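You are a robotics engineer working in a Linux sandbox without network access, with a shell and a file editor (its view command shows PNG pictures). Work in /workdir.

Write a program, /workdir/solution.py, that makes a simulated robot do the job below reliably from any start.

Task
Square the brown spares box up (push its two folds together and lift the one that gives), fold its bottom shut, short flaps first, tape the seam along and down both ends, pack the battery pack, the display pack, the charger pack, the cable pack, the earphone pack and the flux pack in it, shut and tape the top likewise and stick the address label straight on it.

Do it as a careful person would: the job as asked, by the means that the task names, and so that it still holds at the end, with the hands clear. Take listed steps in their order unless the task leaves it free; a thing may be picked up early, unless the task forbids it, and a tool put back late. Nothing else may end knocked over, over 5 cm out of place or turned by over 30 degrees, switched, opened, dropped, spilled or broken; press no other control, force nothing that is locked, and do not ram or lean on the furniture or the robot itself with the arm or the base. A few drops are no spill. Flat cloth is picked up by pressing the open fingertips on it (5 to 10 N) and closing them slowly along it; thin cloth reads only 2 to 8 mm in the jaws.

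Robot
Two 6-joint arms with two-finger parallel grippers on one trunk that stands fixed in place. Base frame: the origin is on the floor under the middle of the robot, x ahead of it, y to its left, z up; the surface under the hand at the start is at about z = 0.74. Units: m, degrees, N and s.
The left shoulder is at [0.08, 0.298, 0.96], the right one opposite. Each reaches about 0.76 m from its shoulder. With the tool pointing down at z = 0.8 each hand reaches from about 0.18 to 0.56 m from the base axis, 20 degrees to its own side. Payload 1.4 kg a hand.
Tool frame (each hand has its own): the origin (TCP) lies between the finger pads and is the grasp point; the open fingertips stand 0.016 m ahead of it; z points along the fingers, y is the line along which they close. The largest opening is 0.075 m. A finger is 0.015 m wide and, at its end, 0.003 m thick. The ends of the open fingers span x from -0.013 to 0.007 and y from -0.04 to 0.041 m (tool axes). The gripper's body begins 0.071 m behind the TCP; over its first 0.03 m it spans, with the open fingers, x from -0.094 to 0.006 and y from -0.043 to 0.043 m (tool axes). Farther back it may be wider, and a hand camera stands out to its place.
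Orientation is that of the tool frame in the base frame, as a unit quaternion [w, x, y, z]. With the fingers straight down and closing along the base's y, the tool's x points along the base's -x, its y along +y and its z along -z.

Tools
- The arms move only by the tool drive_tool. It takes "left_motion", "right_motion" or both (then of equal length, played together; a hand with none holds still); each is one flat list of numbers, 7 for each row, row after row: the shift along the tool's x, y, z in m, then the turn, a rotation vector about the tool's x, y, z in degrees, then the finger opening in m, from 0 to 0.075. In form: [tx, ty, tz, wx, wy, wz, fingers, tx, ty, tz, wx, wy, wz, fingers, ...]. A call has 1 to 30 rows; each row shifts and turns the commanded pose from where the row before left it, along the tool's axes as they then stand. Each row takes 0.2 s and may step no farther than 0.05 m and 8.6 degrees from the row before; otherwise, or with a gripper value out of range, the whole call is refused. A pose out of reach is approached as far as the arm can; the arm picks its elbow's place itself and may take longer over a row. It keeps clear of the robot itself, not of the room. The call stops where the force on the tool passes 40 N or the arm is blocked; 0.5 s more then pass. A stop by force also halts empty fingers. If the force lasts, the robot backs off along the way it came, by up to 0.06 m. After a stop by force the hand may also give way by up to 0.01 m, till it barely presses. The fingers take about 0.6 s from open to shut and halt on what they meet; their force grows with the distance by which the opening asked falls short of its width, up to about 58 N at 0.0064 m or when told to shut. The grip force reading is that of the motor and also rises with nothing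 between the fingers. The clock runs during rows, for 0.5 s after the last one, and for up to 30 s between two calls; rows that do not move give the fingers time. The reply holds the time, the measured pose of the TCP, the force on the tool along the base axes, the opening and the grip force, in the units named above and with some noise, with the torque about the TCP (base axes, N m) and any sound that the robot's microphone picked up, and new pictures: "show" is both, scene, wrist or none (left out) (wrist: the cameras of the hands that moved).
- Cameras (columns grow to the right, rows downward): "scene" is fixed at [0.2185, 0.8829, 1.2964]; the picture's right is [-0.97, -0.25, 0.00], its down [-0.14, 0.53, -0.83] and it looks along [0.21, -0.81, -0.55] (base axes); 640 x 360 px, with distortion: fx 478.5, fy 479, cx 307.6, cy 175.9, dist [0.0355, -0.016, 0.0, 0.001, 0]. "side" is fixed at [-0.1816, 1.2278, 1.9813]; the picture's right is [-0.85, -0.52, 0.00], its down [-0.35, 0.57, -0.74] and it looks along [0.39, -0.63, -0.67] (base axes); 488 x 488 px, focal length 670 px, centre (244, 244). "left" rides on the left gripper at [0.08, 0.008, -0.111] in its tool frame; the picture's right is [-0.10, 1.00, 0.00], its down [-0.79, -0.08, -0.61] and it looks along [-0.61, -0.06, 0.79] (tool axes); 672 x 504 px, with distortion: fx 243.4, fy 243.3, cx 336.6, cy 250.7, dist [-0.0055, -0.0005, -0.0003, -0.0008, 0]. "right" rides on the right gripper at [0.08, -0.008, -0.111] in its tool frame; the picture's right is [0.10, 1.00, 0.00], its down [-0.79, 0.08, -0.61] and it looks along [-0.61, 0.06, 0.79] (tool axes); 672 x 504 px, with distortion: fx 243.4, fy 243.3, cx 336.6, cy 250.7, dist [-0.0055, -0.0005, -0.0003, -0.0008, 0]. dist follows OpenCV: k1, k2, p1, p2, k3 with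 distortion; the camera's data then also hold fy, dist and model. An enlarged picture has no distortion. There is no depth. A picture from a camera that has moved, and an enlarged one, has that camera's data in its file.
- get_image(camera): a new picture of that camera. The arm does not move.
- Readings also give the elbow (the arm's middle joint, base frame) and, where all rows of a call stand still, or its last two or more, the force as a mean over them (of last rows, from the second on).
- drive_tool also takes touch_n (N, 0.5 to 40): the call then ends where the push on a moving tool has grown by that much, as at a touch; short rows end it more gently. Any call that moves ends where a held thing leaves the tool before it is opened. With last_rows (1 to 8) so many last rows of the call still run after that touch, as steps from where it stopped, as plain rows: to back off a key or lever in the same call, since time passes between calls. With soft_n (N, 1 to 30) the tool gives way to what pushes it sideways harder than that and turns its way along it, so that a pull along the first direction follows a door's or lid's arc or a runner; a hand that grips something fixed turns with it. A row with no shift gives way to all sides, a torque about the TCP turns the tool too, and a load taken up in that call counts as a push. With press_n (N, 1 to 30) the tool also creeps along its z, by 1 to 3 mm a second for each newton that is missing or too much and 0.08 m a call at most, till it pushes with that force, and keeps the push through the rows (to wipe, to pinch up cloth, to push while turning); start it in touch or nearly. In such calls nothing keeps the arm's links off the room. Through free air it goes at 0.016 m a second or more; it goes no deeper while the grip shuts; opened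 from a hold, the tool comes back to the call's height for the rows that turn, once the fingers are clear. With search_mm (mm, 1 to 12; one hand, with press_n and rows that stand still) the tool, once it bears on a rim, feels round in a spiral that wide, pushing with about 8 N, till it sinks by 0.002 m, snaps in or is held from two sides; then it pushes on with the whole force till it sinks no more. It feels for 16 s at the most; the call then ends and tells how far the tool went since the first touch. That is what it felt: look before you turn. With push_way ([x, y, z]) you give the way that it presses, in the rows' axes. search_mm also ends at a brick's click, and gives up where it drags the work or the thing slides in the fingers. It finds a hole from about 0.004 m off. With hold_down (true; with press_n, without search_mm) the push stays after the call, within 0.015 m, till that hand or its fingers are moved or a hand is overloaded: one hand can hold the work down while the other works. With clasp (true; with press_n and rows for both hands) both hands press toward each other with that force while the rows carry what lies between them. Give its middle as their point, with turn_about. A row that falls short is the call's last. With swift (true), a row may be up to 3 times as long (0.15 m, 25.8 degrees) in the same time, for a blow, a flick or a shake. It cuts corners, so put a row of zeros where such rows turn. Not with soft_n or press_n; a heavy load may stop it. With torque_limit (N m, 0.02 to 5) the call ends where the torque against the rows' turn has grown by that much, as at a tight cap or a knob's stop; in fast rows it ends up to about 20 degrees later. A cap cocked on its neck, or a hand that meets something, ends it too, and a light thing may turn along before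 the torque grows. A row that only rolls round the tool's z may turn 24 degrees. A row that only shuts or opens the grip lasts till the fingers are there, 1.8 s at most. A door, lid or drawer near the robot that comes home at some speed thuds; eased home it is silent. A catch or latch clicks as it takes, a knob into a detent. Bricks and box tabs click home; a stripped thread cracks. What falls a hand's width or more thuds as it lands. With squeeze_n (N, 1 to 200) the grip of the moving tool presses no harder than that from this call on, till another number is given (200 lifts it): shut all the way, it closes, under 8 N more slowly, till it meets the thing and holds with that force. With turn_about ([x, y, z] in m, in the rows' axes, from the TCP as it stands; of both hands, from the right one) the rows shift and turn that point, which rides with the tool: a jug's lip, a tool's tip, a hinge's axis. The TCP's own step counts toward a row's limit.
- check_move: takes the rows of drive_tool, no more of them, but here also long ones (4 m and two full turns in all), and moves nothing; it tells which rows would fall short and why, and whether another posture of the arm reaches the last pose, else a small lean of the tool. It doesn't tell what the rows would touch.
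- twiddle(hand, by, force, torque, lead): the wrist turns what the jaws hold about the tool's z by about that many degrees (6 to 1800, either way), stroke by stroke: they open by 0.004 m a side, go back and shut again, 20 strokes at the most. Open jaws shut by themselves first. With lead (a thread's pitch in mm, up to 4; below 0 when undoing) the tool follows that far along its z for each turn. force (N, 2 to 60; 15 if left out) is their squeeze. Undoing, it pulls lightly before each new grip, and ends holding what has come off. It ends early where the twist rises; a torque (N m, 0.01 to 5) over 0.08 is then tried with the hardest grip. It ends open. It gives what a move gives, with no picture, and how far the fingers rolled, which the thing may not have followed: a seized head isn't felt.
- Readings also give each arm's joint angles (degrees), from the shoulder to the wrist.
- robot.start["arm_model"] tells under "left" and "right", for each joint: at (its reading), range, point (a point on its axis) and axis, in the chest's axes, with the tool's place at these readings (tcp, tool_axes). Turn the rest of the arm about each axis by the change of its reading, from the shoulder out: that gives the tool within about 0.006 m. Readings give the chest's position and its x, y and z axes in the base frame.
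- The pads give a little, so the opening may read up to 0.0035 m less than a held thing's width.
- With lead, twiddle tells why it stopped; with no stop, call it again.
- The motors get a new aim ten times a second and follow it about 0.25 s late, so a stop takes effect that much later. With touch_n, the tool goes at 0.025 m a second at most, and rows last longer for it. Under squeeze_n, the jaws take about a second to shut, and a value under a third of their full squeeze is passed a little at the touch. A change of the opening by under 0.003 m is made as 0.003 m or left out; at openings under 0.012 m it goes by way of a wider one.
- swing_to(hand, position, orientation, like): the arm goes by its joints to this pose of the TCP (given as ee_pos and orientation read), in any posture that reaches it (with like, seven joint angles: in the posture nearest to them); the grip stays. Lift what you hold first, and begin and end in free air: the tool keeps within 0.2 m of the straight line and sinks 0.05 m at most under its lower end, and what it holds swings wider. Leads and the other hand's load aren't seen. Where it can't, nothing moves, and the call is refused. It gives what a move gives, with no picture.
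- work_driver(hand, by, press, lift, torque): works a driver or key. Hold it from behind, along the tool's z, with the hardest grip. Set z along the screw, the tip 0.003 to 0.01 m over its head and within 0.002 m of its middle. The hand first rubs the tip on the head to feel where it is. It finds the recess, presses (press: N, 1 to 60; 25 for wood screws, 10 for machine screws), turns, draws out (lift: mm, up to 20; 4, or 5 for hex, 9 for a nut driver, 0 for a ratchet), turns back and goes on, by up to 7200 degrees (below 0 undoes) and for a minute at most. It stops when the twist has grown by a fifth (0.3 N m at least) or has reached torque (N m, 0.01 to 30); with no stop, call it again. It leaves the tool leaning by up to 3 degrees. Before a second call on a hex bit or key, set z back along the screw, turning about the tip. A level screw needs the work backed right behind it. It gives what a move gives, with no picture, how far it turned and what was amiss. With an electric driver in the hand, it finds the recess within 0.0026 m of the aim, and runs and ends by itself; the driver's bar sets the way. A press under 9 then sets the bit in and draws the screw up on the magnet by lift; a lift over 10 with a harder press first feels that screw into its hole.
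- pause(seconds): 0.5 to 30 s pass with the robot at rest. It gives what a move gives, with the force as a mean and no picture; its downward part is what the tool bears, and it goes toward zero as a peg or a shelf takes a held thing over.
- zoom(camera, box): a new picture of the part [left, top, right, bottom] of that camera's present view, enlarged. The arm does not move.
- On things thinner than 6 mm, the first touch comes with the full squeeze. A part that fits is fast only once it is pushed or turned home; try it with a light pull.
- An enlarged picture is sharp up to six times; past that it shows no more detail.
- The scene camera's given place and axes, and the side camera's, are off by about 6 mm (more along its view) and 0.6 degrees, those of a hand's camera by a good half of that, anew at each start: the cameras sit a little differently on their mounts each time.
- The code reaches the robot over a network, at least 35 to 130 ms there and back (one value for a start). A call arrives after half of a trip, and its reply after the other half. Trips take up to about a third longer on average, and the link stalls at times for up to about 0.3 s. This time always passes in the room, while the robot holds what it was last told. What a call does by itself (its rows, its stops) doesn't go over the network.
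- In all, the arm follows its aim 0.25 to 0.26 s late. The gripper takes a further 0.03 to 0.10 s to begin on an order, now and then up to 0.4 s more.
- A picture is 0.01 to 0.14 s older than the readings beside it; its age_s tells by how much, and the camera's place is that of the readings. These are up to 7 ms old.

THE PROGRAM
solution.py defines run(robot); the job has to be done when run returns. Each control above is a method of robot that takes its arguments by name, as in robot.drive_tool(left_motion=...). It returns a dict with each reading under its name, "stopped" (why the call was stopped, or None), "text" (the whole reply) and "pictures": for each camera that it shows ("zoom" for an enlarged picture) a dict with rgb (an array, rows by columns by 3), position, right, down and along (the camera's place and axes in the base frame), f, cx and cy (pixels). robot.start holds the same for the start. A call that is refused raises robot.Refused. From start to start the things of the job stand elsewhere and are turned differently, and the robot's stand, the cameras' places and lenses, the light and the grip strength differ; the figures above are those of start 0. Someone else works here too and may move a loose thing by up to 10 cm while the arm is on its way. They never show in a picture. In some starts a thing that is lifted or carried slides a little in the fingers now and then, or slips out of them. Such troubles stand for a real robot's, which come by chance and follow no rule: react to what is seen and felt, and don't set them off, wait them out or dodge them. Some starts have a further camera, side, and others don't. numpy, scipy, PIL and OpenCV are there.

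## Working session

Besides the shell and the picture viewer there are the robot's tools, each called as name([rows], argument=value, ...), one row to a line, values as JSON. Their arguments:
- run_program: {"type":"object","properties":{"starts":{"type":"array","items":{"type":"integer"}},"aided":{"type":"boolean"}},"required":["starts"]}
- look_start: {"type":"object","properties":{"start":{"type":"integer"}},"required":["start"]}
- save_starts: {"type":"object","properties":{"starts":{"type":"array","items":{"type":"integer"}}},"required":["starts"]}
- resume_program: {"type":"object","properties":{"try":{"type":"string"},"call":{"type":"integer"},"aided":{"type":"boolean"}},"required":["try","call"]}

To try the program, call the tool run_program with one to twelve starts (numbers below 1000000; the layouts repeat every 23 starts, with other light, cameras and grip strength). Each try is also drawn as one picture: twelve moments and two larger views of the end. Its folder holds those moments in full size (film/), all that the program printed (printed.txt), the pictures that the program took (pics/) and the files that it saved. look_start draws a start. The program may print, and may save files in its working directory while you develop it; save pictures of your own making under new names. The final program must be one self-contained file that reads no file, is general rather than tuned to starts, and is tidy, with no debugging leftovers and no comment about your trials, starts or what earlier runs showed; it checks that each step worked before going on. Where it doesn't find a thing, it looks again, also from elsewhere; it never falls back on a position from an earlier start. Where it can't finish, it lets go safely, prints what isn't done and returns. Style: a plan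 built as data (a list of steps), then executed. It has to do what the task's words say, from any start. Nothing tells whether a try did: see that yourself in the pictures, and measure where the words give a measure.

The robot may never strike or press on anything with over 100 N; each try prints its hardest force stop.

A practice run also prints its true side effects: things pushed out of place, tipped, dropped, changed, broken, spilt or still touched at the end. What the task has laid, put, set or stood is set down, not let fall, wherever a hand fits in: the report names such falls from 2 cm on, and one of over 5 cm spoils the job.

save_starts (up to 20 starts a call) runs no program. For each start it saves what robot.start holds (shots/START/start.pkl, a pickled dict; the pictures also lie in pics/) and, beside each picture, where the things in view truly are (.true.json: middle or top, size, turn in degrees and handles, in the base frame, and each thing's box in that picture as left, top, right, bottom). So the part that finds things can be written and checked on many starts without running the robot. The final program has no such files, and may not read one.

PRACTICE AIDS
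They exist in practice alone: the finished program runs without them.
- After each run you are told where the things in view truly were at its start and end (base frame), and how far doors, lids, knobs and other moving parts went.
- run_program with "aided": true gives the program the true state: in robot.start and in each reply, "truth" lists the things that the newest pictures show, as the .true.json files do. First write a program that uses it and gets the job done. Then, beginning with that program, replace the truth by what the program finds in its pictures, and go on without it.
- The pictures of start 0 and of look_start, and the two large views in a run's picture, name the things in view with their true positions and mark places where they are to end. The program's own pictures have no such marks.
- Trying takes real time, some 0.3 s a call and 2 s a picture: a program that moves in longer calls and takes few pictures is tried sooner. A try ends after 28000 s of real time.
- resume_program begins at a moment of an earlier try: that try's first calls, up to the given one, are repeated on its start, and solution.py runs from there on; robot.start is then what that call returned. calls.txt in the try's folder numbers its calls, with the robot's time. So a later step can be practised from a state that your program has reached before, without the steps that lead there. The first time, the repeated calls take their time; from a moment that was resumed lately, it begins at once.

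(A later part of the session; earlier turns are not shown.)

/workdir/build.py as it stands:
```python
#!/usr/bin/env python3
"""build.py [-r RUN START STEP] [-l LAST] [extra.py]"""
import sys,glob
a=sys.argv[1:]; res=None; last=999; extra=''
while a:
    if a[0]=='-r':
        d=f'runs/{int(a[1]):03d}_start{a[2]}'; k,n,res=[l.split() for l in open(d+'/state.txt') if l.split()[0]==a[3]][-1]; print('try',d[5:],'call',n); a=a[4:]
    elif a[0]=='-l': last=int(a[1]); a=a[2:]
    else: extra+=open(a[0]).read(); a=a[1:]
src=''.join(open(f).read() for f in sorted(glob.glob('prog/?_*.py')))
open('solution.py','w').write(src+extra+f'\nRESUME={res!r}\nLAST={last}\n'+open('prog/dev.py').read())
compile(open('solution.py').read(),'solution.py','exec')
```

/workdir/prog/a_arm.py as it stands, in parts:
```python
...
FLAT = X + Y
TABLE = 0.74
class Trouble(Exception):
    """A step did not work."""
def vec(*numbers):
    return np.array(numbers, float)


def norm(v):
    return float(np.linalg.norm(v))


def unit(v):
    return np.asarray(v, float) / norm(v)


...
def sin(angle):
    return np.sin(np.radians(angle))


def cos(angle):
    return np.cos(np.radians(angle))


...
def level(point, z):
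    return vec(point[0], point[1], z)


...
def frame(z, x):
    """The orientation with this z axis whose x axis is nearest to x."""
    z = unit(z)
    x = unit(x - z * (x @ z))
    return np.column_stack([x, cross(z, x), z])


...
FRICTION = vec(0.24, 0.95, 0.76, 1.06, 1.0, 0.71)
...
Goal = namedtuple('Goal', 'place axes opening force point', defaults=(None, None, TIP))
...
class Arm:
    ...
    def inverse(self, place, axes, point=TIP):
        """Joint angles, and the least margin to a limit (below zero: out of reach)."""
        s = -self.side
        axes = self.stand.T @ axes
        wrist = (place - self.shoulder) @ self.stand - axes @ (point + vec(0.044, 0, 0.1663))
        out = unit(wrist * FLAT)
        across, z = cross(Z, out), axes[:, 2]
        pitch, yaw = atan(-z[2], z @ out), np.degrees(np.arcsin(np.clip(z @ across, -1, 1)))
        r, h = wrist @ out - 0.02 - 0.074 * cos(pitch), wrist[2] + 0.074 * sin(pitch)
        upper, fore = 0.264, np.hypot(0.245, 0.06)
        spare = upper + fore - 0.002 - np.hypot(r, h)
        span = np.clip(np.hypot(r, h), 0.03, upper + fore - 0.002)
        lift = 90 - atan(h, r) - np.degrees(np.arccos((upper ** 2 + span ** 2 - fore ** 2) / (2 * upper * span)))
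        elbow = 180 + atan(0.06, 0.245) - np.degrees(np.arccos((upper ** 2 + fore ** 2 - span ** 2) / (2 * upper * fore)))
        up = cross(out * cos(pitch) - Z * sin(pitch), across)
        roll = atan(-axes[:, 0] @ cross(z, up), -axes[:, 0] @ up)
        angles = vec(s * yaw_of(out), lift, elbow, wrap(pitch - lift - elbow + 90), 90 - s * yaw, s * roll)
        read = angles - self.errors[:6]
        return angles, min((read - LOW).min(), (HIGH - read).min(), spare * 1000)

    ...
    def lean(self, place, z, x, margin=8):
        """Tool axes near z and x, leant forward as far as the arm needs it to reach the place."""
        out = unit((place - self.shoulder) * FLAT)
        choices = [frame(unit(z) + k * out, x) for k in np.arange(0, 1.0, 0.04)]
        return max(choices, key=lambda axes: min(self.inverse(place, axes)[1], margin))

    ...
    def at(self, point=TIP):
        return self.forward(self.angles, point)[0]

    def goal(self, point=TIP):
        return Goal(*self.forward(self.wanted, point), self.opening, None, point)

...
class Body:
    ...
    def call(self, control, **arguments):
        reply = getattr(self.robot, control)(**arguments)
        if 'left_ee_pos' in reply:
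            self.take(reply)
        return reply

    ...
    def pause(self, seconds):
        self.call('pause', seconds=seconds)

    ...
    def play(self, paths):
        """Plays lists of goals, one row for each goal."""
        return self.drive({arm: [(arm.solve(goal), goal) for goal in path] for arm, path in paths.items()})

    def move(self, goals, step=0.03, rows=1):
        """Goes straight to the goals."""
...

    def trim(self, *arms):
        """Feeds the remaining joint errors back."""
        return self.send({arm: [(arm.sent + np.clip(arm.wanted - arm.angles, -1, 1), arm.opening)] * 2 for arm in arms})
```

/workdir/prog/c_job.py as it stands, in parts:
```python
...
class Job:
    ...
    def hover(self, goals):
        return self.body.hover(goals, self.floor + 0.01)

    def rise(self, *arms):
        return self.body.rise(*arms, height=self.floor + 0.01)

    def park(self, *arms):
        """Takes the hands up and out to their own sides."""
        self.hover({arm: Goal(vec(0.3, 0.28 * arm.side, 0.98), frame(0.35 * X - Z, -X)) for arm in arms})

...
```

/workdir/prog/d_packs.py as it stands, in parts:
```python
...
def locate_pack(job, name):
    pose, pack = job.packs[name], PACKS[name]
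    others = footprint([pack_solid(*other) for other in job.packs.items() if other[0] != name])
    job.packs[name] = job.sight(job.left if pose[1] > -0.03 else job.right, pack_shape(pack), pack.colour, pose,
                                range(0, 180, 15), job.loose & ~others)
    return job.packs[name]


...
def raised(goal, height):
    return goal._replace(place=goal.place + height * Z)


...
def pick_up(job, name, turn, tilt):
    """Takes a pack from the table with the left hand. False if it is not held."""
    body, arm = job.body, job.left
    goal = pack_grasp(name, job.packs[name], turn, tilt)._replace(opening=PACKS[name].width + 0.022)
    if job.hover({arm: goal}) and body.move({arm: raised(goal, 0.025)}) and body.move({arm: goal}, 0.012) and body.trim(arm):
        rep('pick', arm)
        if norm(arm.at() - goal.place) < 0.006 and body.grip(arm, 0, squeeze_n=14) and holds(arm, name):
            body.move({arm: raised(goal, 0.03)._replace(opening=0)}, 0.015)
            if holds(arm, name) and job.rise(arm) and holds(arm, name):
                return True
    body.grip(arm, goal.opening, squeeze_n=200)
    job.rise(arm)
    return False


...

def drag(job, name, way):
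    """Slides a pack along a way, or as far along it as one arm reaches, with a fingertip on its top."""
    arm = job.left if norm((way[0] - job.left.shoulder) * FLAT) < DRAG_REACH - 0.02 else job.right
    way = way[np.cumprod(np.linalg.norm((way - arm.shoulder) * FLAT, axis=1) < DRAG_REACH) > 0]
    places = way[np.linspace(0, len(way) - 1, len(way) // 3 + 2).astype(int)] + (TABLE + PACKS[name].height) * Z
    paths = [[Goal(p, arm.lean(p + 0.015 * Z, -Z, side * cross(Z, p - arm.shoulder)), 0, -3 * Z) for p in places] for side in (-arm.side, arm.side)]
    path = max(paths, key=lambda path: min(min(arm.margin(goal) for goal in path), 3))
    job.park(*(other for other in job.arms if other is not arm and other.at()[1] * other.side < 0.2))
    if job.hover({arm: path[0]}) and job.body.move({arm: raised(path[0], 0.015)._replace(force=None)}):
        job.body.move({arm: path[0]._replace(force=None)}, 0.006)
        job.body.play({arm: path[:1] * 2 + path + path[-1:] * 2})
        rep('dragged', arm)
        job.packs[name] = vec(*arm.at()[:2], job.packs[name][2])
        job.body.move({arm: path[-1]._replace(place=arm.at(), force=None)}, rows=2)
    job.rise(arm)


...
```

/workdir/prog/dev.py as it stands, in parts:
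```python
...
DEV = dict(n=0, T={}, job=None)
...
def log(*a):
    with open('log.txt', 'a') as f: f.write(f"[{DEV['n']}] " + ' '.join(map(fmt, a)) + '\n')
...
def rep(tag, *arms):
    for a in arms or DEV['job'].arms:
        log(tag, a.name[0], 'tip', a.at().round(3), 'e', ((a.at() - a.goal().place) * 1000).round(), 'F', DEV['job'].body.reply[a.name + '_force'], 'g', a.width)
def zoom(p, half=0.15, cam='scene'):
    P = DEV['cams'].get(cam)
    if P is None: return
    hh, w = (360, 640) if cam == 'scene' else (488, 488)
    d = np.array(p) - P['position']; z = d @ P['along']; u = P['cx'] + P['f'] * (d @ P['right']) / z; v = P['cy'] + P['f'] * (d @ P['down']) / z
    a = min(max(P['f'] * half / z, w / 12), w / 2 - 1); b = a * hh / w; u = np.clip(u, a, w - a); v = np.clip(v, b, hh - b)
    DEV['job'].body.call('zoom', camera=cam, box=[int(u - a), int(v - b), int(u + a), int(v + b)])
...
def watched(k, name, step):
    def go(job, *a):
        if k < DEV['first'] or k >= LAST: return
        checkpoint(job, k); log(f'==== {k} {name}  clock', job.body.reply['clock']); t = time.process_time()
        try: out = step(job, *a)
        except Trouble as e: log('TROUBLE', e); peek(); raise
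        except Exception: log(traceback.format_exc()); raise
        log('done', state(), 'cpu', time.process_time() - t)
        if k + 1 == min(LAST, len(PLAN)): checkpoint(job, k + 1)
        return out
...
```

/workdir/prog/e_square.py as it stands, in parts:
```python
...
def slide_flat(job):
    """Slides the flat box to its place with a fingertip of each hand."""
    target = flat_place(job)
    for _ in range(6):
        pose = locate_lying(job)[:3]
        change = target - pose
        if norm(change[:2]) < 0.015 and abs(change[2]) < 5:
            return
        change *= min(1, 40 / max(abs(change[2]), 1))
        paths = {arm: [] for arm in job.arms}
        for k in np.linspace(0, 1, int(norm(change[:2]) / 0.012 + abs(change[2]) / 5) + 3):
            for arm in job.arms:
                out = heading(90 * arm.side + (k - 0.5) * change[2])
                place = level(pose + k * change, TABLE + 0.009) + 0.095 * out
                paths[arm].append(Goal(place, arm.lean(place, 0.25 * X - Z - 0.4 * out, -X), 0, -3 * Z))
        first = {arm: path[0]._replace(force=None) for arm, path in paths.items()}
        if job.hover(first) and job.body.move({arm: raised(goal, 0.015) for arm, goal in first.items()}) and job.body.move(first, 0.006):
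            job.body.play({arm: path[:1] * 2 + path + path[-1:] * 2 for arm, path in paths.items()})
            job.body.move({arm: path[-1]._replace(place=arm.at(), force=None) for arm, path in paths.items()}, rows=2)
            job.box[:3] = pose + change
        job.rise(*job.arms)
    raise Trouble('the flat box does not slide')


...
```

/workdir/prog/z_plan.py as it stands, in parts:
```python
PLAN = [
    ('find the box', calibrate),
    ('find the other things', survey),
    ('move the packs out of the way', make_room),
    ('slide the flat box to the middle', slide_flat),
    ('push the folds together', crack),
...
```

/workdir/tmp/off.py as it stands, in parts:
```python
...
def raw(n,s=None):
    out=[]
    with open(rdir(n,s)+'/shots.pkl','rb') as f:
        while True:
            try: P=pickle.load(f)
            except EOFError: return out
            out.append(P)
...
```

run_program(starts=[22,20], aided=true)

```text
start 22: the program crashed; ended at 188 s after 102 calls; force stops 0; side effects: none; picture: runs/062_start22/film.png
truly, at the start (base frame, m): brown spares box middle [0.46, 0.005, 0.742], turned -90.0 degrees; battery pack middle [0.604, 0.322, 0.751], turned 67.0 degrees; brown spares box inside top [0.418, 0.005, 0.818], turned -90.0 degrees; display pack middle [0.375, 0.304, 0.752], turned 9.0 degrees; charger pack middle [0.541, 0.175, 0.758], turned -10.0 degrees; cable pack middle [0.619, 0.228, 0.754], turned -87.0 degrees; earphone pack middle [0.63, -0.141, 0.755], turned 52.0 degrees; flux pack middle [0.638, 0.062, 0.756], turned -4.0 degrees; address label middle [0.595, -0.497, 0.815], turned -90.0 degrees; brown spares box back bottom flap middle [0.374, -0.145, 0.751], turned to 0.0 degrees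 (shut 90.0, open 0.0); brown spares box front bottom flap middle [0.374, 0.005, 0.742], turned to 0.0 degrees (shut 90.0, open 0.0); brown spares box back wall middle [0.46, -0.145, 0.751], turned to 178.0 degrees (shut 90.0, open 0.0); brown spares box left bottom flap middle [0.378, 0.04, 0.748], turned to 0.0 degrees (shut 90.0, open 0.0); brown spares box left wall middle [0.46, 0.04, 0.748], turned to 2.0 degrees (shut 90.0, open 0.0); brown spares box back top flap middle [0.546, -0.145, 0.751], turned to 0.0 degrees (shut 90.0, open 0.0); brown spares box front top flap middle [0.546, 0.005, 0.742], turned to 0.0 degrees (shut 90.0, open 0.0)
truly, at the end (base frame, m): brown spares box middle [0.46, 0.005, 0.742], turned -90.0 degrees; battery pack middle [0.604, 0.322, 0.751], turned 67.0 degrees; brown spares box inside top [0.418, 0.005, 0.818], turned -90.0 degrees; display pack middle [0.375, 0.304, 0.752], turned 9.0 degrees; charger pack middle [0.489, 0.277, 0.758], turned 147.0 degrees; cable pack middle [0.57, 0.245, 0.754], turned -86.0 degrees; earphone pack middle [0.63, -0.141, 0.755], turned 52.0 degrees; flux pack middle [0.638, 0.062, 0.756], turned -4.0 degrees; address label middle [0.595, -0.497, 0.815], turned -90.0 degrees; brown spares box left top flap middle [0.542, 0.04, 0.748], turned to 0.0 degrees (shut 90.0, open 0.0); brown spares box left wall middle [0.46, 0.04, 0.748], turned to 2.0 degrees (shut 90.0, open 0.0); yellow scrap tray middle [0.56, 0.475, 0.752], turned -90.0 degrees; brown spares box front top flap middle [0.546, 0.005, 0.742], turned to 0.0 degrees (shut 90.0, open 0.0); brown spares box right bottom flap middle [0.378, -0.18, 0.744], turned to -0.0 degrees (shut 90.0, open 0.0); brown spares box left bottom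 flap middle [0.378, 0.04, 0.748], turned to 0.0 degrees (shut 90.0, open 0.0); brown spares box back bottom flap middle [0.374, -0.145, 0.751], turned to 0.0 degrees (shut 90.0, open 0.0)
truly, parts that move: brown spares box back bottom flap turns from 90 (shut) to 0 (open) degrees: 0 at the start, 0 to 0 on the way, 0 at the end; brown spares box front bottom flap turns from 90 (shut) to 0 (open) degrees: 0 at the start, 0 to 0 on the way, 0 at the end; brown spares box back wall turns from 90 (shut) to 0 (open) degrees: 178 at the start, 178 to 178 on the way, 178 at the end; brown spares box left bottom flap turns from 90 (shut) to 0 (open) degrees: 0 at the start, 0 to 0 on the way, 0 at the end; brown spares box left wall turns from 90 (shut) to 0 (open) degrees: 2 at the start, 2 to 2 on the way, 2 at the end; brown spares box back top flap turns from 90 (shut) to 0 (open) degrees: 0 at the start, 0 to 0 on the way, 0 at the end; brown spares box front top flap turns from 90 (shut) to 0 (open) degrees: 0 at the start, 0 to 0 on the way, 0 at the end; brown spares box right top flap turns from 90 (shut) to 0 (open) degrees: -0 at the start, -0 to -0 on the way, -0 at the end
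Traceback (most recent call last):
  File "solution.py", line 1134, in run
    step(job, *arguments)
    ~~~~^^^^^^^^^^^^^^^^^
  File "solution.py", line 1231, in go
    try: out = step(job, *a)
               ~~~~^^^^^^^^^
  File "solution.py", line 1009, in make_room
    clear_zone(job, work_zone(job))
    ~~~~~~~~~~^^^^^^^^^^^^^^^^^^^^^
  File "solution.py", line 980, in clear_zone
    drag(job, name, drag_way(job, name, zone))
    ~~~~^^^^^^^^^^^^^^^^^^^^^^^^^^^^^^^^^^^^^^
  File "solution.py", line 955, in drag
    job.park(*(other for other in job.arms if other is not arm and other.at()[1] * other.side < 0.2))
    ~~~~~~~~^^^^^^^^^^^^^^^^^^^^^^^^^^^^^^^^^^^^^^^^^^^^^^^^^^^^^^^^^^^^^^^^^^^^^^^^^^^^^^^^^^^^^^^^^
  File "solution.py", line 747, in park
    self.hover({arm: Goal(vec(0.3, 0.28 * arm.side, 0.98), frame(0.35 * X - Z, -X)) for arm in arms})
    ~~~~~~~~~~^^^^^^^^^^^^^^^^^^^^^^^^^^^^^^^^^^^^^^^^^^^^^^^^^^^^^^^^^^^^^^^^^^^^^^^^^^^^^^^^^^^^^^^
  File "solution.py", line 740, in hover
    return self.body.hover(goals, self.floor + 0.01)
           ~~~~~~~~~~~~~~~^^^^^^^^^^^^^^^^^^^^^^^^^^
  File "solution.py", line 335, in hover
    return self.swing(targets, height - 0.01)
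           ~~~~~~~~~~^^^^^^^^^^^^^^^^^^^^^^^^
  File "solution.py", line 301, in swing
    rows = max(int(np.abs(angles - arm.wanted).max() / 6) + 2 for arm, angles in targets.items())
ValueError: max() iterable argument is empty

start 20: the program crashed; ended at 202 s after 103 calls; force stops 0; side effects: none; picture: runs/062_start20/film.png
truly, at the start (base frame, m): battery pack middle [0.302, 0.26, 0.751], turned -49.0 degrees; brown spares box inside top [0.263, 0.035, 0.818], turned -11.0 degrees; display pack middle [0.232, 0.398, 0.752], turned 173.0 degrees; charger pack middle [0.42, 0.289, 0.758], turned -93.0 degrees; cable pack middle [0.604, 0.397, 0.754], turned -44.0 degrees; earphone pack middle [0.308, 0.47, 0.755], turned -89.0 degrees; flux pack middle [0.375, 0.364, 0.756], turned 156.0 degrees; address label middle [0.313, -0.404, 0.815], turned -88.0 degrees; brown spares box left bottom flap middle [0.221, 0.002, 0.748], turned to 0.0 degrees (shut 90.0, open 0.0); brown spares box front bottom flap middle [0.255, -0.009, 0.742], turned to 0.0 degrees (shut 90.0, open 0.0); brown spares box left wall middle [0.237, 0.083, 0.748], turned to 2.0 degrees (shut 90.0, open 0.0); brown spares box back bottom flap middle [0.402, -0.037, 0.751], turned to 0.0 degrees (shut 90.0, open 0.0); brown spares box back wall middle [0.418, 0.048, 0.751], turned to 178.0 degrees (shut 90.0, open 0.0); brown spares box left top flap middle [0.252, 0.164, 0.748], turned to 0.0 degrees (shut 90.0, open 0.0); brown spares box front top flap middle [0.287, 0.161, 0.742], turned to 0.0 degrees (shut 90.0, open 0.0); brown spares box back top flap middle [0.435, 0.133, 0.751], turned to 0.0 degrees (shut 90.0, open 0.0)
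truly, at the end (base frame, m): brown spares box middle [0.271, 0.076, 0.742], turned -11.0 degrees; battery pack middle [0.479, 0.382, 0.751], turned -20.0 degrees; brown spares box inside top [0.263, 0.035, 0.818], turned -11.0 degrees; display pack middle [0.232, 0.398, 0.752], turned 173.0 degrees; charger pack middle [0.367, 0.29, 0.758], turned -94.0 degrees; cable pack middle [0.604, 0.397, 0.754], turned -44.0 degrees; earphone pack middle [0.308, 0.47, 0.755], turned -89.0 degrees; flux pack middle [0.323, 0.333, 0.756], turned 154.0 degrees; address label middle [0.313, -0.404, 0.815], turned -88.0 degrees; brown spares box front top flap middle [0.287, 0.161, 0.742], turned to 0.0 degrees (shut 90.0, open 0.0); brown spares box left top flap middle [0.252, 0.164, 0.748], turned to 0.0 degrees (shut 90.0, open 0.0); brown spares box back top flap middle [0.435, 0.133, 0.751], turned to 0.0 degrees (shut 90.0, open 0.0); brown spares box right top flap middle [0.468, 0.122, 0.744], turned to -0.0 degrees (shut 90.0, open 0.0); label feeder middle [0.339, -0.403, 0.777], turned -88.0 degrees; red tape gun middle [0.395, -0.229, 0.769], turned -6.0 degrees; brown spares box left wall middle [0.237, 0.083, 0.748], turned to 2.0 degrees (shut 90.0, open 0.0)
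truly, parts that move: brown spares box left bottom flap turns from 90 (shut) to 0 (open) degrees: 0 at the start, 0 to 0 on the way, 0 at the end; brown spares box front bottom flap turns from 90 (shut) to 0 (open) degrees: 0 at the start, 0 to 0 on the way, 0 at the end; brown spares box left wall turns from 90 (shut) to 0 (open) degrees: 2 at the start, 2 to 2 on the way, 2 at the end; brown spares box back bottom flap turns from 90 (shut) to 0 (open) degrees: 0 at the start, 0 to 0 on the way, 0 at the end; brown spares box back wall turns from 90 (shut) to 0 (open) degrees: 178 at the start, 178 to 178 on the way, 178 at the end; brown spares box left top flap turns from 90 (shut) to 0 (open) degrees: 0 at the start, 0 to 0 on the way, 0 at the end; brown spares box front top flap turns from 90 (shut) to 0 (open) degrees: 0 at the start, 0 to 0 on the way, 0 at the end; brown spares box back top flap turns from 90 (shut) to 0 (open) degrees: 0 at the start, 0 to 0 on the way, 0 at the end
Traceback (most recent call last):
  File "solution.py", line 1134, in run
    step(job, *arguments)
    ~~~~^^^^^^^^^^^^^^^^^
  File "solution.py", line 1231, in go
    try: out = step(job, *a)
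               ~~~~^^^^^^^^^
  File "solution.py", line 1009, in make_room
    clear_zone(job, work_zone(job))
    ~~~~~~~~~~^^^^^^^^^^^^^^^^^^^^^
  File "solution.py", line 980, in clear_zone
    drag(job, name, drag_way(job, name, zone))
    ~~~~^^^^^^^^^^^^^^^^^^^^^^^^^^^^^^^^^^^^^^
  File "solution.py", line 955, in drag
    job.park(*(other for other in job.arms if other is not arm and other.at()[1] * other.side < 0.2))
    ~~~~~~~~^^^^^^^^^^^^^^^^^^^^^^^^^^^^^^^^^^^^^^^^^^^^^^^^^^^^^^^^^^^^^^^^^^^^^^^^^^^^^^^^^^^^^^^^^
  File "solution.py", line 747, in park
    self.hover({arm: Goal(vec(0.3, 0.28 * arm.side, 0.98), frame(0.35 * X - Z, -X)) for arm in arms})
    ~~~~~~~~~~^^^^^^^^^^^^^^^^^^^^^^^^^^^^^^^^^^^^^^^^^^^^^^^^^^^^^^^^^^^^^^^^^^^^^^^^^^^^^^^^^^^^^^^
  File "solution.py", line 740, in hover
    return self.body.hover(goals, self.floor + 0.01)
           ~~~~~~~~~~~~~~~^^^^^^^^^^^^^^^^^^^^^^^^^^
  File "solution.py", line 335, in hover
    return self.swing(targets, height - 0.01)
           ~~~~~~~~~~^^^^^^^^^^^^^^^^^^^^^^^^
  File "solution.py", line 301, in swing
    rows = max(int(np.abs(angles - arm.wanted).max() / 6) + 2 for arm, angles in targets.items())
ValueError: max() iterable argument is empty
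```

```bash
cd /workdir && for s in 22 20; do sed -n '/==== 2/,$p' runs/062_start$s/log.txt | grep -v "^ \|Trace" | cut -c1-200; done; python3 - <<'E'
s=open('/workdir/prog/dev.py').read()
s=s.replace("except Exception: log(traceback.format_exc()); raise","except Exception as e: log(traceback.format_exc()[-700:]); raise Trouble('CRASH ' + repr(e))")
s+='''_run = run
def run(robot):
    try: _run(robot)
    except Trouble as e: print('TROUBLE', e)
'''
open('/workdir/prog/dev.py','w').write(s)
E
```

```text
[51] ==== 2 move the packs out of the way  clock 88
[55] find white [0.532 0.18 165] 0.7967 [0.5325 0.1785 170.4] 1 146
[55] clear charger [0.5325 0.1785 170.4] (-90 9) [0.48 0.284 327.6]
[59] pick l tip [0.536 0.188 0.769] e [2 -1 2] F (-0.9 -0.1 1.7) g 0.0678
[71] find white [0.48 0.28 150] 0.8461 [0.4797 0.2794 147.4] 1 150
[71] now [0.4797 0.2794 147.4] (0.489 0.277 0.758) 0
[75] find orange [0.604 0.228 90] 0.7411 [0.6094 0.2298 93.45] 1 114
[75] clear cable [0.6094 0.2298 93.45] (90 -15) [0.448 0.384 -197.6]
[79] pick l tip [0.601 0.228 0.769] e [3 -2 10] F (-5 -0.1 7.4) g 0.0643
[86] dragged l tip [0.681 0.282 0.75] e [-15 -2 -18] F (4.7 -0.1 -0.1) g 0
[92] find orange [0.56 0.248 90] 0.5951 [0.5612 0.2482 94.13] 0.9627 129
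[92] now [0.5612 0.2482 94.13] (0.57 0.245 0.754) 0
[96] find orange [0.56 0.248 90] 0.4703 [0.5605 0.2476 94.14] 0.9111 123
[96] clear cable [0.5605 0.2476 94.14] (90 -3) [0.448 0.384 -197.6]
[100] pick l tip [0.545 0.248 0.751] e [-4 2 -8] F (-9.1 0.6 0.9) g 0.0635
ValueError: max() iterable argument is empty

[52] ==== 2 move the packs out of the way  clock 98.3
[56] find blue [0.304 0.26 135] 0.8807 [0.3043 0.2592 131.3] 0.8757 162
[56] clear battery [0.3043 0.2592 131.3] (90 9) [0.484 0.38 -199.8]
[60] pick l tip [0.293 0.253 0.751] e [-3 1 -2] F (-1.5 0 2) g 0.0716
[72] find blue [0.484 0.38 165] 0.8691 [0.4839 0.381 160.3] 0.925 148
[72] now [0.4839 0.381 160.3] (0.479 0.382 0.751) 0
[76] find white [0.42 0.288 90] 0.8115 [0.422 0.2883 87.39] 0.944 118
[76] clear charger [0.422 0.2883 87.39] (90 9) [0.408 0.448 -187.8]
[80] pick l tip [0.406 0.288 0.762] e [-5 -1 -5] F (-5 0.3 0.8) g 0.0677
[87] dragged l tip [0.253 0.318 0.774] e [-3 2 -2] F (2.7 -0.6 -1.4) g 0
[93] find white [0.368 0.288 75] 0.7941 [0.3697 0.2896 85.71] 1 71
[93] now [0.3697 0.2896 85.71] (0.367 0.29 0.758) 0
[97] find white [0.368 0.292 90] 0.7771 [0.3696 0.2912 86] 1 137
[97] clear charger [0.3696 0.2912 86] (90 9) [0.408 0.448 -187.8]
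[101] pick l tip [0.353 0.293 0.762] e [-5 1 -5] F (-3.8 0.5 0.9) g 0.0677
ValueError: max() iterable argument is empty
```

```bash
cd /workdir && cat > tmp/f1.py <<'E'
exec(open('/workdir/tmp/off.py').read())
for r,s in ((62,22),(62,20),(61,3),(61,14),(61,21)):
  R=raw(r,s)
  for h in ('left','right'):
    A=[P['arms'][h] for P in R if P['cam']==h][:15]
    d=np.array([a['sent']-a['reading'] for a in A]); lead=np.array([a['sent']-a['wanted']+a['errors'][:6] for a in A]); sg=np.sign(lead)
    ok=np.abs(np.abs(lead)-FRICTION)<0.02; F=[];B=[];S=[]
    for j in range(6):
        m=ok[:,j]; M=np.c_[sg[m,j],np.ones(m.sum())]; c=np.linalg.lstsq(M,d[m,j],rcond=None)[0]; F.append(c[0]);B.append(c[1]);S.append((d[m,j]-M@c).std())
    print(s,h[0],'fric',np.round(F,2),'bias',np.round(B,2),'sd',np.round(S,2))
E
python3 tmp/f1.py
```

```text
22 l fric [0.43 0.94 0.72 0.62 1.01 0.64] bias [-0.04  0.07 -0.14 -0.33  0.06 -0.07] sd [0.11 0.34 0.36 0.49 0.14 0.25]
22 r fric [0.37 0.87 0.8  0.94 0.96 0.72] bias [ 0.02  0.1  -0.08 -0.23  0.15  0.08] sd [0.12 0.31 0.29 0.26 0.24 0.2 ]
20 l fric [0.36 0.71 0.71 0.71 0.79 0.74] bias [-0.15  0.23 -0.13  0.03 -0.04 -0.13] sd [0.16 0.24 0.26 0.51 0.2  0.23]
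20 r fric [0.22 0.87 0.85 0.79 1.06 0.73] bias [ 0.06 -0.04 -0.01 -0.26 -0.06  0.16] sd [0.15 0.29 0.19 0.32 0.21 0.21]
3 l fric [0.44 0.76 0.82 0.88 0.97 0.84] bias [ 0.02  0.13 -0.21 -0.01  0.11 -0.03] sd [0.16 0.22 0.22 0.25 0.19 0.21]
3 r fric [0.29 0.78 0.76 0.76 0.98 0.79] bias [-0.09  0.06 -0.1  -0.13 -0.06  0.01] sd [0.18 0.23 0.31 0.32 0.26 0.25]
14 l fric [0.33 0.8  0.95 0.83 0.99 0.72] bias [ 0.06  0.27 -0.3  -0.16  0.1   0.05] sd [0.15 0.34 0.28 0.47 0.2  0.22]
14 r fric [0.21 0.89 0.88 0.72 0.86 0.83] bias [ 0.01 -0.03 -0.12 -0.06  0.04  0.08] sd [0.12 0.25 0.29 0.32 0.28 0.12]
21 l fric [0.31 0.68 0.79 0.82 0.8  0.7 ] bias [ 0.13  0.14 -0.02 -0.09  0.07  0.09] sd [0.16 0.3  0.36 0.49 0.19 0.27]
21 r fric [0.28 0.76 0.77 0.71 0.93 0.71] bias [ 0.05  0.04  0.11 -0.44  0.03  0.01] sd [0.15 0.31 0.35 0.29 0.25 0.18]
```

View /workdir/runs/062_start22/film.png

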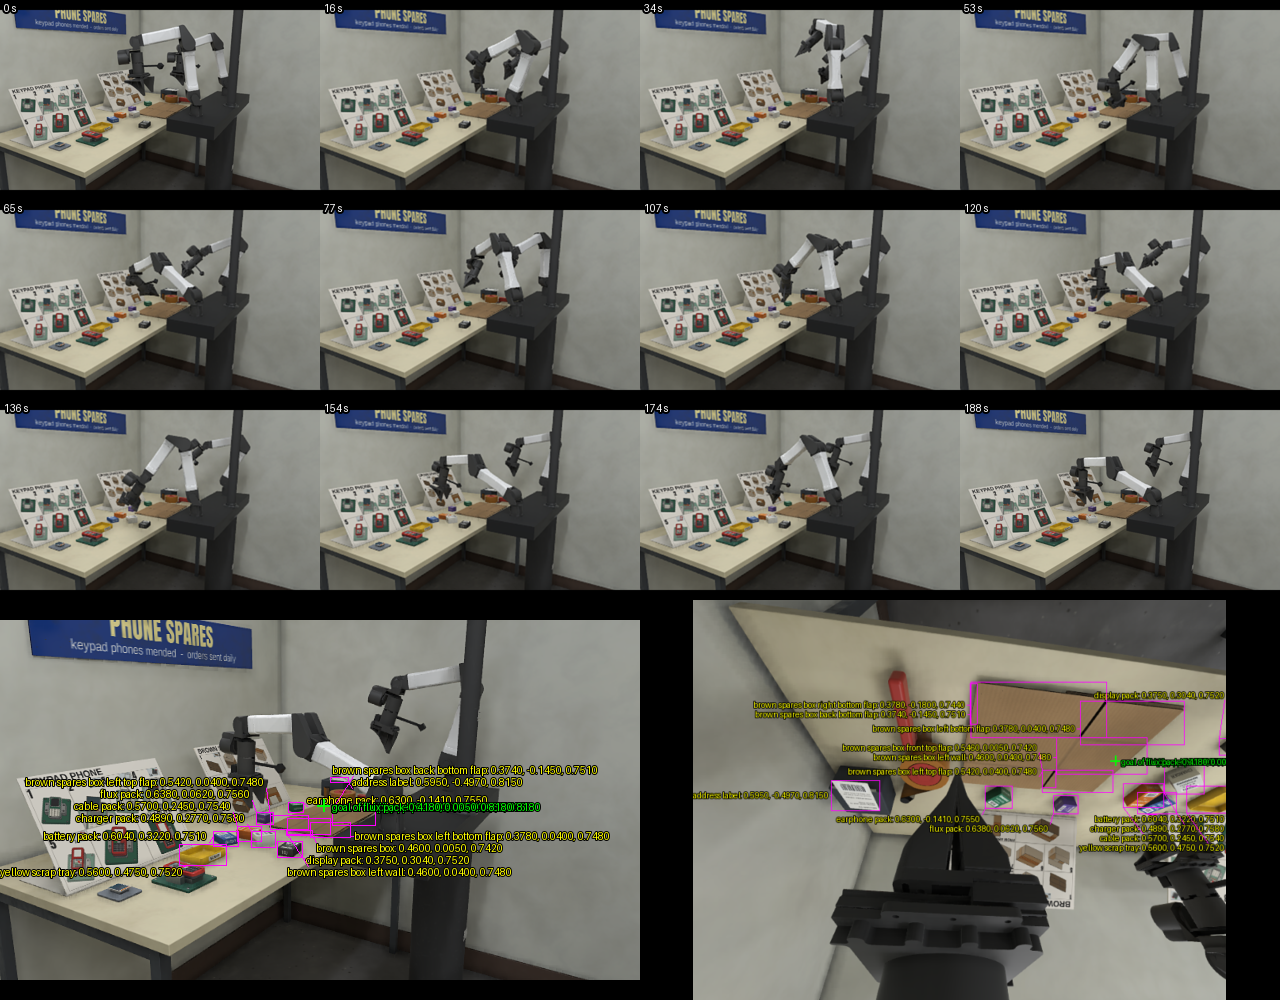

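```bash
cd /workdir && sed -i 's/        self.hover({arm: Goal(vec(0.3, 0.28 \* arm.side, 0.98), frame(0.35 \* X - Z, -X)) for arm in arms})/        if arms:\n            self.hover({arm: Goal(vec(0.3, 0.28 * arm.side, 0.98), frame(0.35 * X - Z, -X)) for arm in arms})/' prog/c_job.py && cat > tmp/x2.py <<'E'
def settle_test(job):
    b=job.body; arm=job.left
    def r(t): log(t,((arm.at()-arm.goal().place)*1000).round(),'q',(arm.angles-arm.wanted).round(2),'lead',(arm.sent-arm.reading).round(2))
    for p,t in (((0.4,0.2),9),((0.35,0.42),9),((0.6,0.13),-15),((0.46,0.4),0)):
        x=-unit((vec(*p,0)-arm.shoulder)*FLAT); g=Goal(vec(*p,0.80),frame(sin(t)*x-cos(t)*Z,x),0.06)
        job.hover({arm:g}); b.move({arm:raised(g,0.025)}); r('up'); b.move({arm:g},0.012); r('down'); b.pause(0.5); r('wait'); b.trim(arm); r('trim'); b.trim(arm); r('trim')
    name='charger'; p=level(locate_pack(job,name),TABLE+0.036)
    for N,d in ((3,-X),(1.5,X),(6,-X)):
        A=arm.lean(p,-Z,-Y); g=Goal(p,A,0); job.hover({arm:g}); b.move({arm:raised(g,0.015)}); b.move({arm:g},0.006); b.move({arm:g._replace(force=-N*Z)},rows=2); r(f'press{N}')
        for k in range(1,4):
            b.move({arm:g._replace(place=p+0.02*k*d,force=-N*Z)},0.011); b.call('get_image',camera='scene'); t=DEV['T']['charger pack']; log('  ',arm.at().round(3),t['centre'],t['yaw'],t['tilt'],b.reply['left_force'])
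        zoom(p,0.1); job.rise(arm); p=level(locate_pack(job,name),TABLE+0.036)
PLAN[2:]=[('t',settle_test)]
E
./build.py -r 62 22 2 tmp/x2.py
```

```text
try 062_start22 call 51
```

resume_program(try="062_start22", call=51, aided=true)

```text
start 22: the program ran to its end; ended at 197 s after 81 calls; force stops 0; side effects: none; picture: runs/063_start22/film.png
truly, at the start (base frame, m): brown spares box middle [0.46, 0.005, 0.742], turned -90.0 degrees; battery pack middle [0.604, 0.322, 0.751], turned 67.0 degrees; brown spares box inside top [0.418, 0.005, 0.818], turned -90.0 degrees; display pack middle [0.375, 0.304, 0.752], turned 9.0 degrees; charger pack middle [0.541, 0.175, 0.758], turned -10.0 degrees; cable pack middle [0.619, 0.228, 0.754], turned -87.0 degrees; earphone pack middle [0.63, -0.141, 0.755], turned 52.0 degrees; flux pack middle [0.638, 0.062, 0.756], turned -4.0 degrees; address label middle [0.595, -0.497, 0.815], turned -90.0 degrees; brown spares box back bottom flap middle [0.374, -0.145, 0.751], turned to 0.0 degrees (shut 90.0, open 0.0); brown spares box front bottom flap middle [0.374, 0.005, 0.742], turned to 0.0 degrees (shut 90.0, open 0.0); brown spares box back wall middle [0.46, -0.145, 0.751], turned to 178.0 degrees (shut 90.0, open 0.0); brown spares box left bottom flap middle [0.378, 0.04, 0.748], turned to 0.0 degrees (shut 90.0, open 0.0); brown spares box left wall middle [0.46, 0.04, 0.748], turned to 2.0 degrees (shut 90.0, open 0.0); brown spares box back top flap middle [0.546, -0.145, 0.751], turned to 0.0 degrees (shut 90.0, open 0.0); brown spares box front top flap middle [0.546, 0.005, 0.742], turned to 0.0 degrees (shut 90.0, open 0.0)
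truly, at the end (base frame, m): brown spares box middle [0.46, 0.005, 0.742], turned -90.0 degrees; battery pack middle [0.604, 0.322, 0.751], turned 67.0 degrees; brown spares box inside top [0.418, 0.005, 0.818], turned -90.0 degrees; display pack middle [0.375, 0.304, 0.752], turned 9.0 degrees; charger pack middle [0.448, 0.182, 0.758], turned -8.0 degrees; cable pack middle [0.619, 0.228, 0.754], turned -87.0 degrees; earphone pack middle [0.63, -0.141, 0.755], turned 52.0 degrees; flux pack middle [0.638, 0.062, 0.756], turned -4.0 degrees; address label middle [0.595, -0.497, 0.815], turned -90.0 degrees; brown spares box left top flap middle [0.542, 0.04, 0.748], turned to 0.0 degrees (shut 90.0, open 0.0); brown spares box left wall middle [0.46, 0.04, 0.748], turned to 2.0 degrees (shut 90.0, open 0.0); brown spares box front top flap middle [0.546, 0.005, 0.742], turned to 0.0 degrees (shut 90.0, open 0.0); brown spares box left bottom flap middle [0.378, 0.04, 0.748], turned to 0.0 degrees (shut 90.0, open 0.0); brown spares box front bottom flap middle [0.374, 0.005, 0.742], turned to 0.0 degrees (shut 90.0, open 0.0); brown spares box back bottom flap middle [0.374, -0.145, 0.751], turned to 0.0 degrees (shut 90.0, open 0.0); yellow scrap tray middle [0.56, 0.475, 0.752], turned -90.0 degrees
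truly, parts that move: brown spares box back bottom flap turns from 90 (shut) to 0 (open) degrees: 0 at the start, 0 to 0 on the way, 0 at the end; brown spares box front bottom flap turns from 90 (shut) to 0 (open) degrees: 0 at the start, 0 to 0 on the way, 0 at the end; brown spares box back wall turns from 90 (shut) to 0 (open) degrees: 178 at the start, 178 to 178 on the way, 178 at the end; brown spares box left bottom flap turns from 90 (shut) to 0 (open) degrees: 0 at the start, 0 to 0 on the way, 0 at the end; brown spares box left wall turns from 90 (shut) to 0 (open) degrees: 2 at the start, 2 to 2 on the way, 2 at the end; brown spares box back top flap turns from 90 (shut) to 0 (open) degrees: 0 at the start, 0 to 0 on the way, 0 at the end; brown spares box front top flap turns from 90 (shut) to 0 (open) degrees: 0 at the start, 0 to 0 on the way, 0 at the end; brown spares box left top flap turns from 90 (shut) to 0 (open) degrees: 0 at the start, 0 to 0 on the way, 0 at the end
```

```bash
cd /workdir && cut -c1-170 $(ls -d runs/* | tail -1)/log.txt | grep -v find
```

```text
[51] ==== 2 t  clock 88
[53] up [-4 2 -1] q [0.06 -0.41 1.1 -0.17 0.38 -0.02] lead [-0.3 1.36 -0.34 -0.89 0.62 0.73]
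[54] down [-1 -2 1] q [0.11 -0.55 0.71 -0.45 -0.42 -0.03] lead [-0.11 1.5 0.05 -0.61 -0.58 0.03]
[55] wait [-0 -2 0] q [0.13 -0.55 0.74 -0.8 -0.4 -0.01] lead [-0.13 1.5 0.02 -0.26 -0.6 0.01]
[56] trim [-2 -1 -2] q [0.09 -0.15 0.77 -0.7 -0.44 -0.05] lead [-0.22 1.65 -0.75 0.44 -0.16 0.06]
[57] trim [-3 -0 -3] q [0.04 0.21 0.56 -0.25 -0.32 0.01] lead [-0.26 1.44 -1.3 0.69 0.16 0.05]
[60] up [-1 -1 -0] q [-0.13 -0.26 0.46 -0.27 -0.29 0.34] lead [0.37 1.21 0.3 -0.79 -0.71 0.37]
[61] down [-1 3 1] q [-0.1 -0.31 0.25 -0.2 0.66 -0.14] lead [0.34 1.26 0.51 -0.86 0.34 -0.57]
[62] wait [0 3 0] q [-0.1 -0.27 0.26 -0.51 0.63 -0.21] lead [0.34 1.22 0.5 -0.55 0.37 -0.5]
[63] trim [-1 2 -0] q [-0.08 -0.25 0.39 -0.49 0.55 -0.18] lead [0.42 1.48 0.12 -0.06 -0.18 -0.32]
[64] trim [-2 0 -4] q [-0.09 0.34 0.51 -0.53 0.23 -0.19] lead [0.5 1.13 -0.39 0.47 -0.41 -0.13]
[66] REACH left settle_test move 1 2 -13 [18 72 24 70 90 0]
[67] up [-1 6 -7] q [-0.39 -0.69 2.83 -1.56 0.39 -0.28] lead [0.15 1.64 -3.59 2.62 0.61 -0.43]
[67] REACH left settle_test move 2 3 -7 [18 74 24 67 90 0]
[68] down [5 -2 10] q [-0.12 -2.4 2.79 -2.15 -0.36 0.18] lead [0.36 3.35 -3.55 1.09 -0.64 0.53]
[69] wait [4 -2 8] q [-0.12 -2.13 2.56 -2.06 -0.36 0.18] lead [0.36 3.08 -3.32 1 -0.64 0.53]
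[70] trim [3 -1 5] q [-0.11 -2.27 3.55 -2.49 -0.33 0.2] lead [0.47 4.22 -5.31 2.43 -0.31 0.33]
[71] trim [-1 -1 -7] q [-0.02 -0.67 2.96 -2.19 -0.34 0.09] lead [0.49 3.62 -5.72 3.13 0.03 0.24]
[74] up [-3 -2 0] q [-0 -0.65 1.16 -0.36 -0.43 0.22] lead [0.24 1.6 -0.4 -0.7 -0.57 0.49]
[75] down [-1 2 -0] q [-0.1 -0.28 0.53 -0.47 0.4 -0.22] lead [0.1 1.23 0.23 -0.59 0.6 -0.49]
[76] wait [0 3 -0] q [-0.09 -0.27 0.51 -0.73 0.5 -0.21] lead [0.09 1.22 0.25 -0.33 0.5 -0.5]
[77] trim [-0 2 -2] q [-0.02 -0.07 0.55 -0.69 0.41 -0.13] lead [0.11 1.29 -0.29 0.35 0.09 -0.37]
[78] trim [-1 1 -1] q [-0.03 -0.17 0.59 -0.63 0.3 -0.19] lead [0.14 1.46 -0.88 0.99 -0.21 -0.17]
[88] press3 [-4 1 -3] q [0.03 0.01 0.55 0.25 0.28 -0.29] lead [-0.02 1.92 -0.78 0.94 -0.54 -0.42]
[90]    [0.517 0.174 0.773] (0.533 0.175 0.758) -10 0 (4.9 -0.7 2.6)
[92]    [0.498 0.178 0.773] (0.514 0.179 0.758) -9 0 (6.1 -0.3 1.6)
[94]    [0.479 0.177 0.773] (0.497 0.178 0.758) -9 0 (5.1 0.4 1.3)
[104] press1.5 [-5 3 -2] q [0.04 -0.31 0.92 0.1 0.65 -0.03] lead [-0.04 1.7 -1.44 1.02 0.72 0.74]
[106]    [0.502 0.18 0.773] (0.497 0.178 0.758) -9 0 (-5.8 0.4 1.1)
[108]    [0.521 0.181 0.774] (0.497 0.178 0.758) -9 0 (-6.2 0.7 0.7)
[110]    [0.541 0.18 0.774] (0.497 0.178 0.758) -9 0 (-7.9 0.7 0.7)
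[120] press6 [-4 1 -5] q [0.09 0.02 1.04 -0.66 0.36 0.27] lead [-0.08 2.7 -0.81 1.99 0.13 0.44]
[122]    [0.476 0.181 0.773] (0.489 0.179 0.758) -9 0 (5.4 -1.3 4.2)
[124]    [0.455 0.183 0.773] (0.468 0.181 0.758) -8 0 (5.6 0.5 3.9)
[126]    [0.435 0.184 0.773] (0.448 0.182 0.758) -8 0 (4.6 1.3 2.6)
[132] done T: c= front=[0.46, 0.005, 0.742] yaw=-90.0 tilt=0 th=[2.0]  cpu 1.87
```

```bash
cd /workdir && python3 - <<'E'
s=open('/workdir/prog/a_arm.py').read()
s=s.replace("spare = upper + fore - 0.002 - np.hypot(r, h)","spare = upper + fore - 0.005 - np.hypot(r, h)")
s=s.replace("0.03, upper + fore - 0.002)","0.03, upper + fore - 0.004)")
i=s.index("\n    def trim(self"); s=s[:i]+"\n\n"
open('/workdir/prog/a_arm.py','w').write(s)
s=open('/workdir/prog/d_packs.py').read()
s=s.replace(" and body.trim(arm):",":").replace("goal.place) < 0.006 and","goal.place) < 0.009 and")
s=s.replace("0, -3 * Z) for p in places]","0) for p in places]")
s=s.replace("raised(path[0], 0.015)._replace(force=None)}):","raised(path[0], 0.015)}):")
s=s.replace('''        job.body.move({arm: path[0]._replace(force=None)}, 0.006)
        job.body.play({arm: path[:1] * 2 + path + path[-1:] * 2})
        rep('dragged', arm)
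        job.packs[name] = vec(*arm.at()[:2], job.packs[name][2])
        job.body.move({arm: path[-1]._replace(place=arm.at(), force=None)}, rows=2)
''','''        slide(job.body, {arm: path}, 7)
        rep('dragged', arm)
        job.packs[name] = vec(*arm.at()[:2], job.packs[name][2])
''')
s=s.replace('''def drag(job, name, way):''','''def slide(body, paths, press):
    """Presses fingertips on something and takes it along their paths."""
    body.move({arm: path[0] for arm, path in paths.items()}, 0.006)
    pressed = {}
    for arm, path in paths.items():
        pulls = [0.45 * (b.place - a.place) / max(norm(b.place - a.place), 0.005) for a, b in zip(path, path[1:])]
        pressed[arm] = [goal._replace(force=press * (pull - Z)) for goal, pull in zip(path[:1] + path + path[-1:], [0, 0] + pulls + pulls[-1:])]
    body.play(pressed)
    body.move({arm: path[-1]._replace(place=arm.at()) for arm, path in paths.items()}, rows=2)


def drag(job, name, way):''')
s=s.replace("    job.park(*(other","    log('way', way[::max(len(way) // 5, 1), :2], way[-1])\n    job.park(*(other")
open('/workdir/prog/d_packs.py','w').write(s)
s=open('/workdir/prog/e_square.py').read()
s=s.replace("-X), 0, -3 * Z))","-X), 0))")
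i=s.index("        first = {arm: path[0]"); j=s.index("            job.box[:3] = pose + change")
s=s[:i]+'''        if job.hover({arm: path[0] for arm, path in paths.items()}) and job.body.move({arm: raised(path[0], 0.015) for arm, path in paths.items()}):
            slide(job.body, paths, 5)
'''+s[j:]
open('/workdir/prog/e_square.py','w').write(s)
E
cat > lg.sh <<'E'
#!/bin/bash
# lg.sh [step] [run] : log of the last run from this step on
d=${2:+$(ls -d runs/$(printf %03d $2)_*)}; d=${d:-$(ls -d runs/$(ls runs | tail -1 | cut -c1-3)_*)}
for x in $d; do echo "## $x"; sed -n "/==== ${1:-0} /,\$p" $x/log.txt | grep -v "\] find " | cut -c1-${W:-190}; done
E
chmod +x lg.sh; ./build.py -r 62 22 2
```

```text
try 062_start22 call 51
```

resume_program(try="062_start22", call=51, aided=true)

```text
start 22: the program ran to its end; ended at 268 s after 105 calls; force stops 0; side effects: none; picture: runs/064_start22/film.png
truly, at the start (base frame, m): brown spares box middle [0.46, 0.005, 0.742], turned -90.0 degrees; battery pack middle [0.604, 0.322, 0.751], turned 67.0 degrees; brown spares box inside top [0.418, 0.005, 0.818], turned -90.0 degrees; display pack middle [0.375, 0.304, 0.752], turned 9.0 degrees; charger pack middle [0.541, 0.175, 0.758], turned -10.0 degrees; cable pack middle [0.619, 0.228, 0.754], turned -87.0 degrees; earphone pack middle [0.63, -0.141, 0.755], turned 52.0 degrees; flux pack middle [0.638, 0.062, 0.756], turned -4.0 degrees; address label middle [0.595, -0.497, 0.815], turned -90.0 degrees; brown spares box back bottom flap middle [0.374, -0.145, 0.751], turned to 0.0 degrees (shut 90.0, open 0.0); brown spares box front bottom flap middle [0.374, 0.005, 0.742], turned to 0.0 degrees (shut 90.0, open 0.0); brown spares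 box back wall middle [0.46, -0.145, 0.751], turned to 178.0 degrees (shut 90.0, open 0.0); brown spares box left bottom flap middle [0.378, 0.04, 0.748], turned to 0.0 degrees (shut 90.0, open 0.0); brown spares box left wall middle [0.46, 0.04, 0.748], turned to 2.0 degrees (shut 90.0, open 0.0); brown spares box back top flap middle [0.546, -0.145, 0.751], turned to 0.0 degrees (shut 90.0, open 0.0); brown spares box front top flap middle [0.546, 0.005, 0.742], turned to 0.0 degrees (shut 90.0, open 0.0)
truly, at the end (base frame, m): brown spares box middle [0.46, 0.005, 0.742], turned -90.0 degrees; battery pack middle [0.604, 0.322, 0.751], turned 67.0 degrees; brown spares box inside top [0.418, 0.005, 0.818], turned -90.0 degrees; display pack middle [0.375, 0.304, 0.752], turned 9.0 degrees; charger pack middle [0.49, 0.278, 0.758], turned 147.0 degrees; cable pack middle [0.458, 0.39, 0.754], turned -17.0 degrees; earphone pack middle [0.676, -0.016, 0.755], turned 61.0 degrees; flux pack middle [0.69, 0.285, 0.756], turned 17.0 degrees; address label middle [0.595, -0.497, 0.815], turned -90.0 degrees; brown spares box left wall middle [0.46, 0.04, 0.748], turned to 2.0 degrees (shut 90.0, open 0.0); brown spares box left top flap middle [0.542, 0.04, 0.748], turned to 0.0 degrees (shut 90.0, open 0.0); carton leaflet middle [0.824, -0.05, 0.873], turned -90.0 degrees; brown spares box front top flap middle [0.546, 0.005, 0.742], turned to 0.0 degrees (shut 90.0, open 0.0); brown spares box left bottom flap middle [0.378, 0.04, 0.748], turned to 0.0 degrees (shut 90.0, open 0.0); brown spares box back top flap middle [0.546, -0.145, 0.751], turned to 0.0 degrees (shut 90.0, open 0.0); brown spares box front bottom flap middle [0.374, 0.005, 0.742], turned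 to 0.0 degrees (shut 90.0, open 0.0)
truly, parts that move: brown spares box back bottom flap turns from 90 (shut) to 0 (open) degrees: 0 at the start, 0 to 0 on the way, 0 at the end; brown spares box front bottom flap turns from 90 (shut) to 0 (open) degrees: 0 at the start, 0 to 0 on the way, 0 at the end; brown spares box back wall turns from 90 (shut) to 0 (open) degrees: 178 at the start, 178 to 178 on the way, 178 at the end; brown spares box left bottom flap turns from 90 (shut) to 0 (open) degrees: 0 at the start, 0 to 0 on the way, 0 at the end; brown spares box left wall turns from 90 (shut) to 0 (open) degrees: 2 at the start, 2 to 2 on the way, 2 at the end; brown spares box back top flap turns from 90 (shut) to 0 (open) degrees: 0 at the start, 0 to 0 on the way, 0 at the end; brown spares box front top flap turns from 90 (shut) to 0 (open) degrees: 0 at the start, 0 to 0 on the way, 0 at the end; brown spares box left top flap turns from 90 (shut) to 0 (open) degrees: 0 at the start, 0 to 0 on the way, 0 at the end
TROUBLE CRASH IndexError('index 0 is out of bounds for axis 0 with size 0')
```

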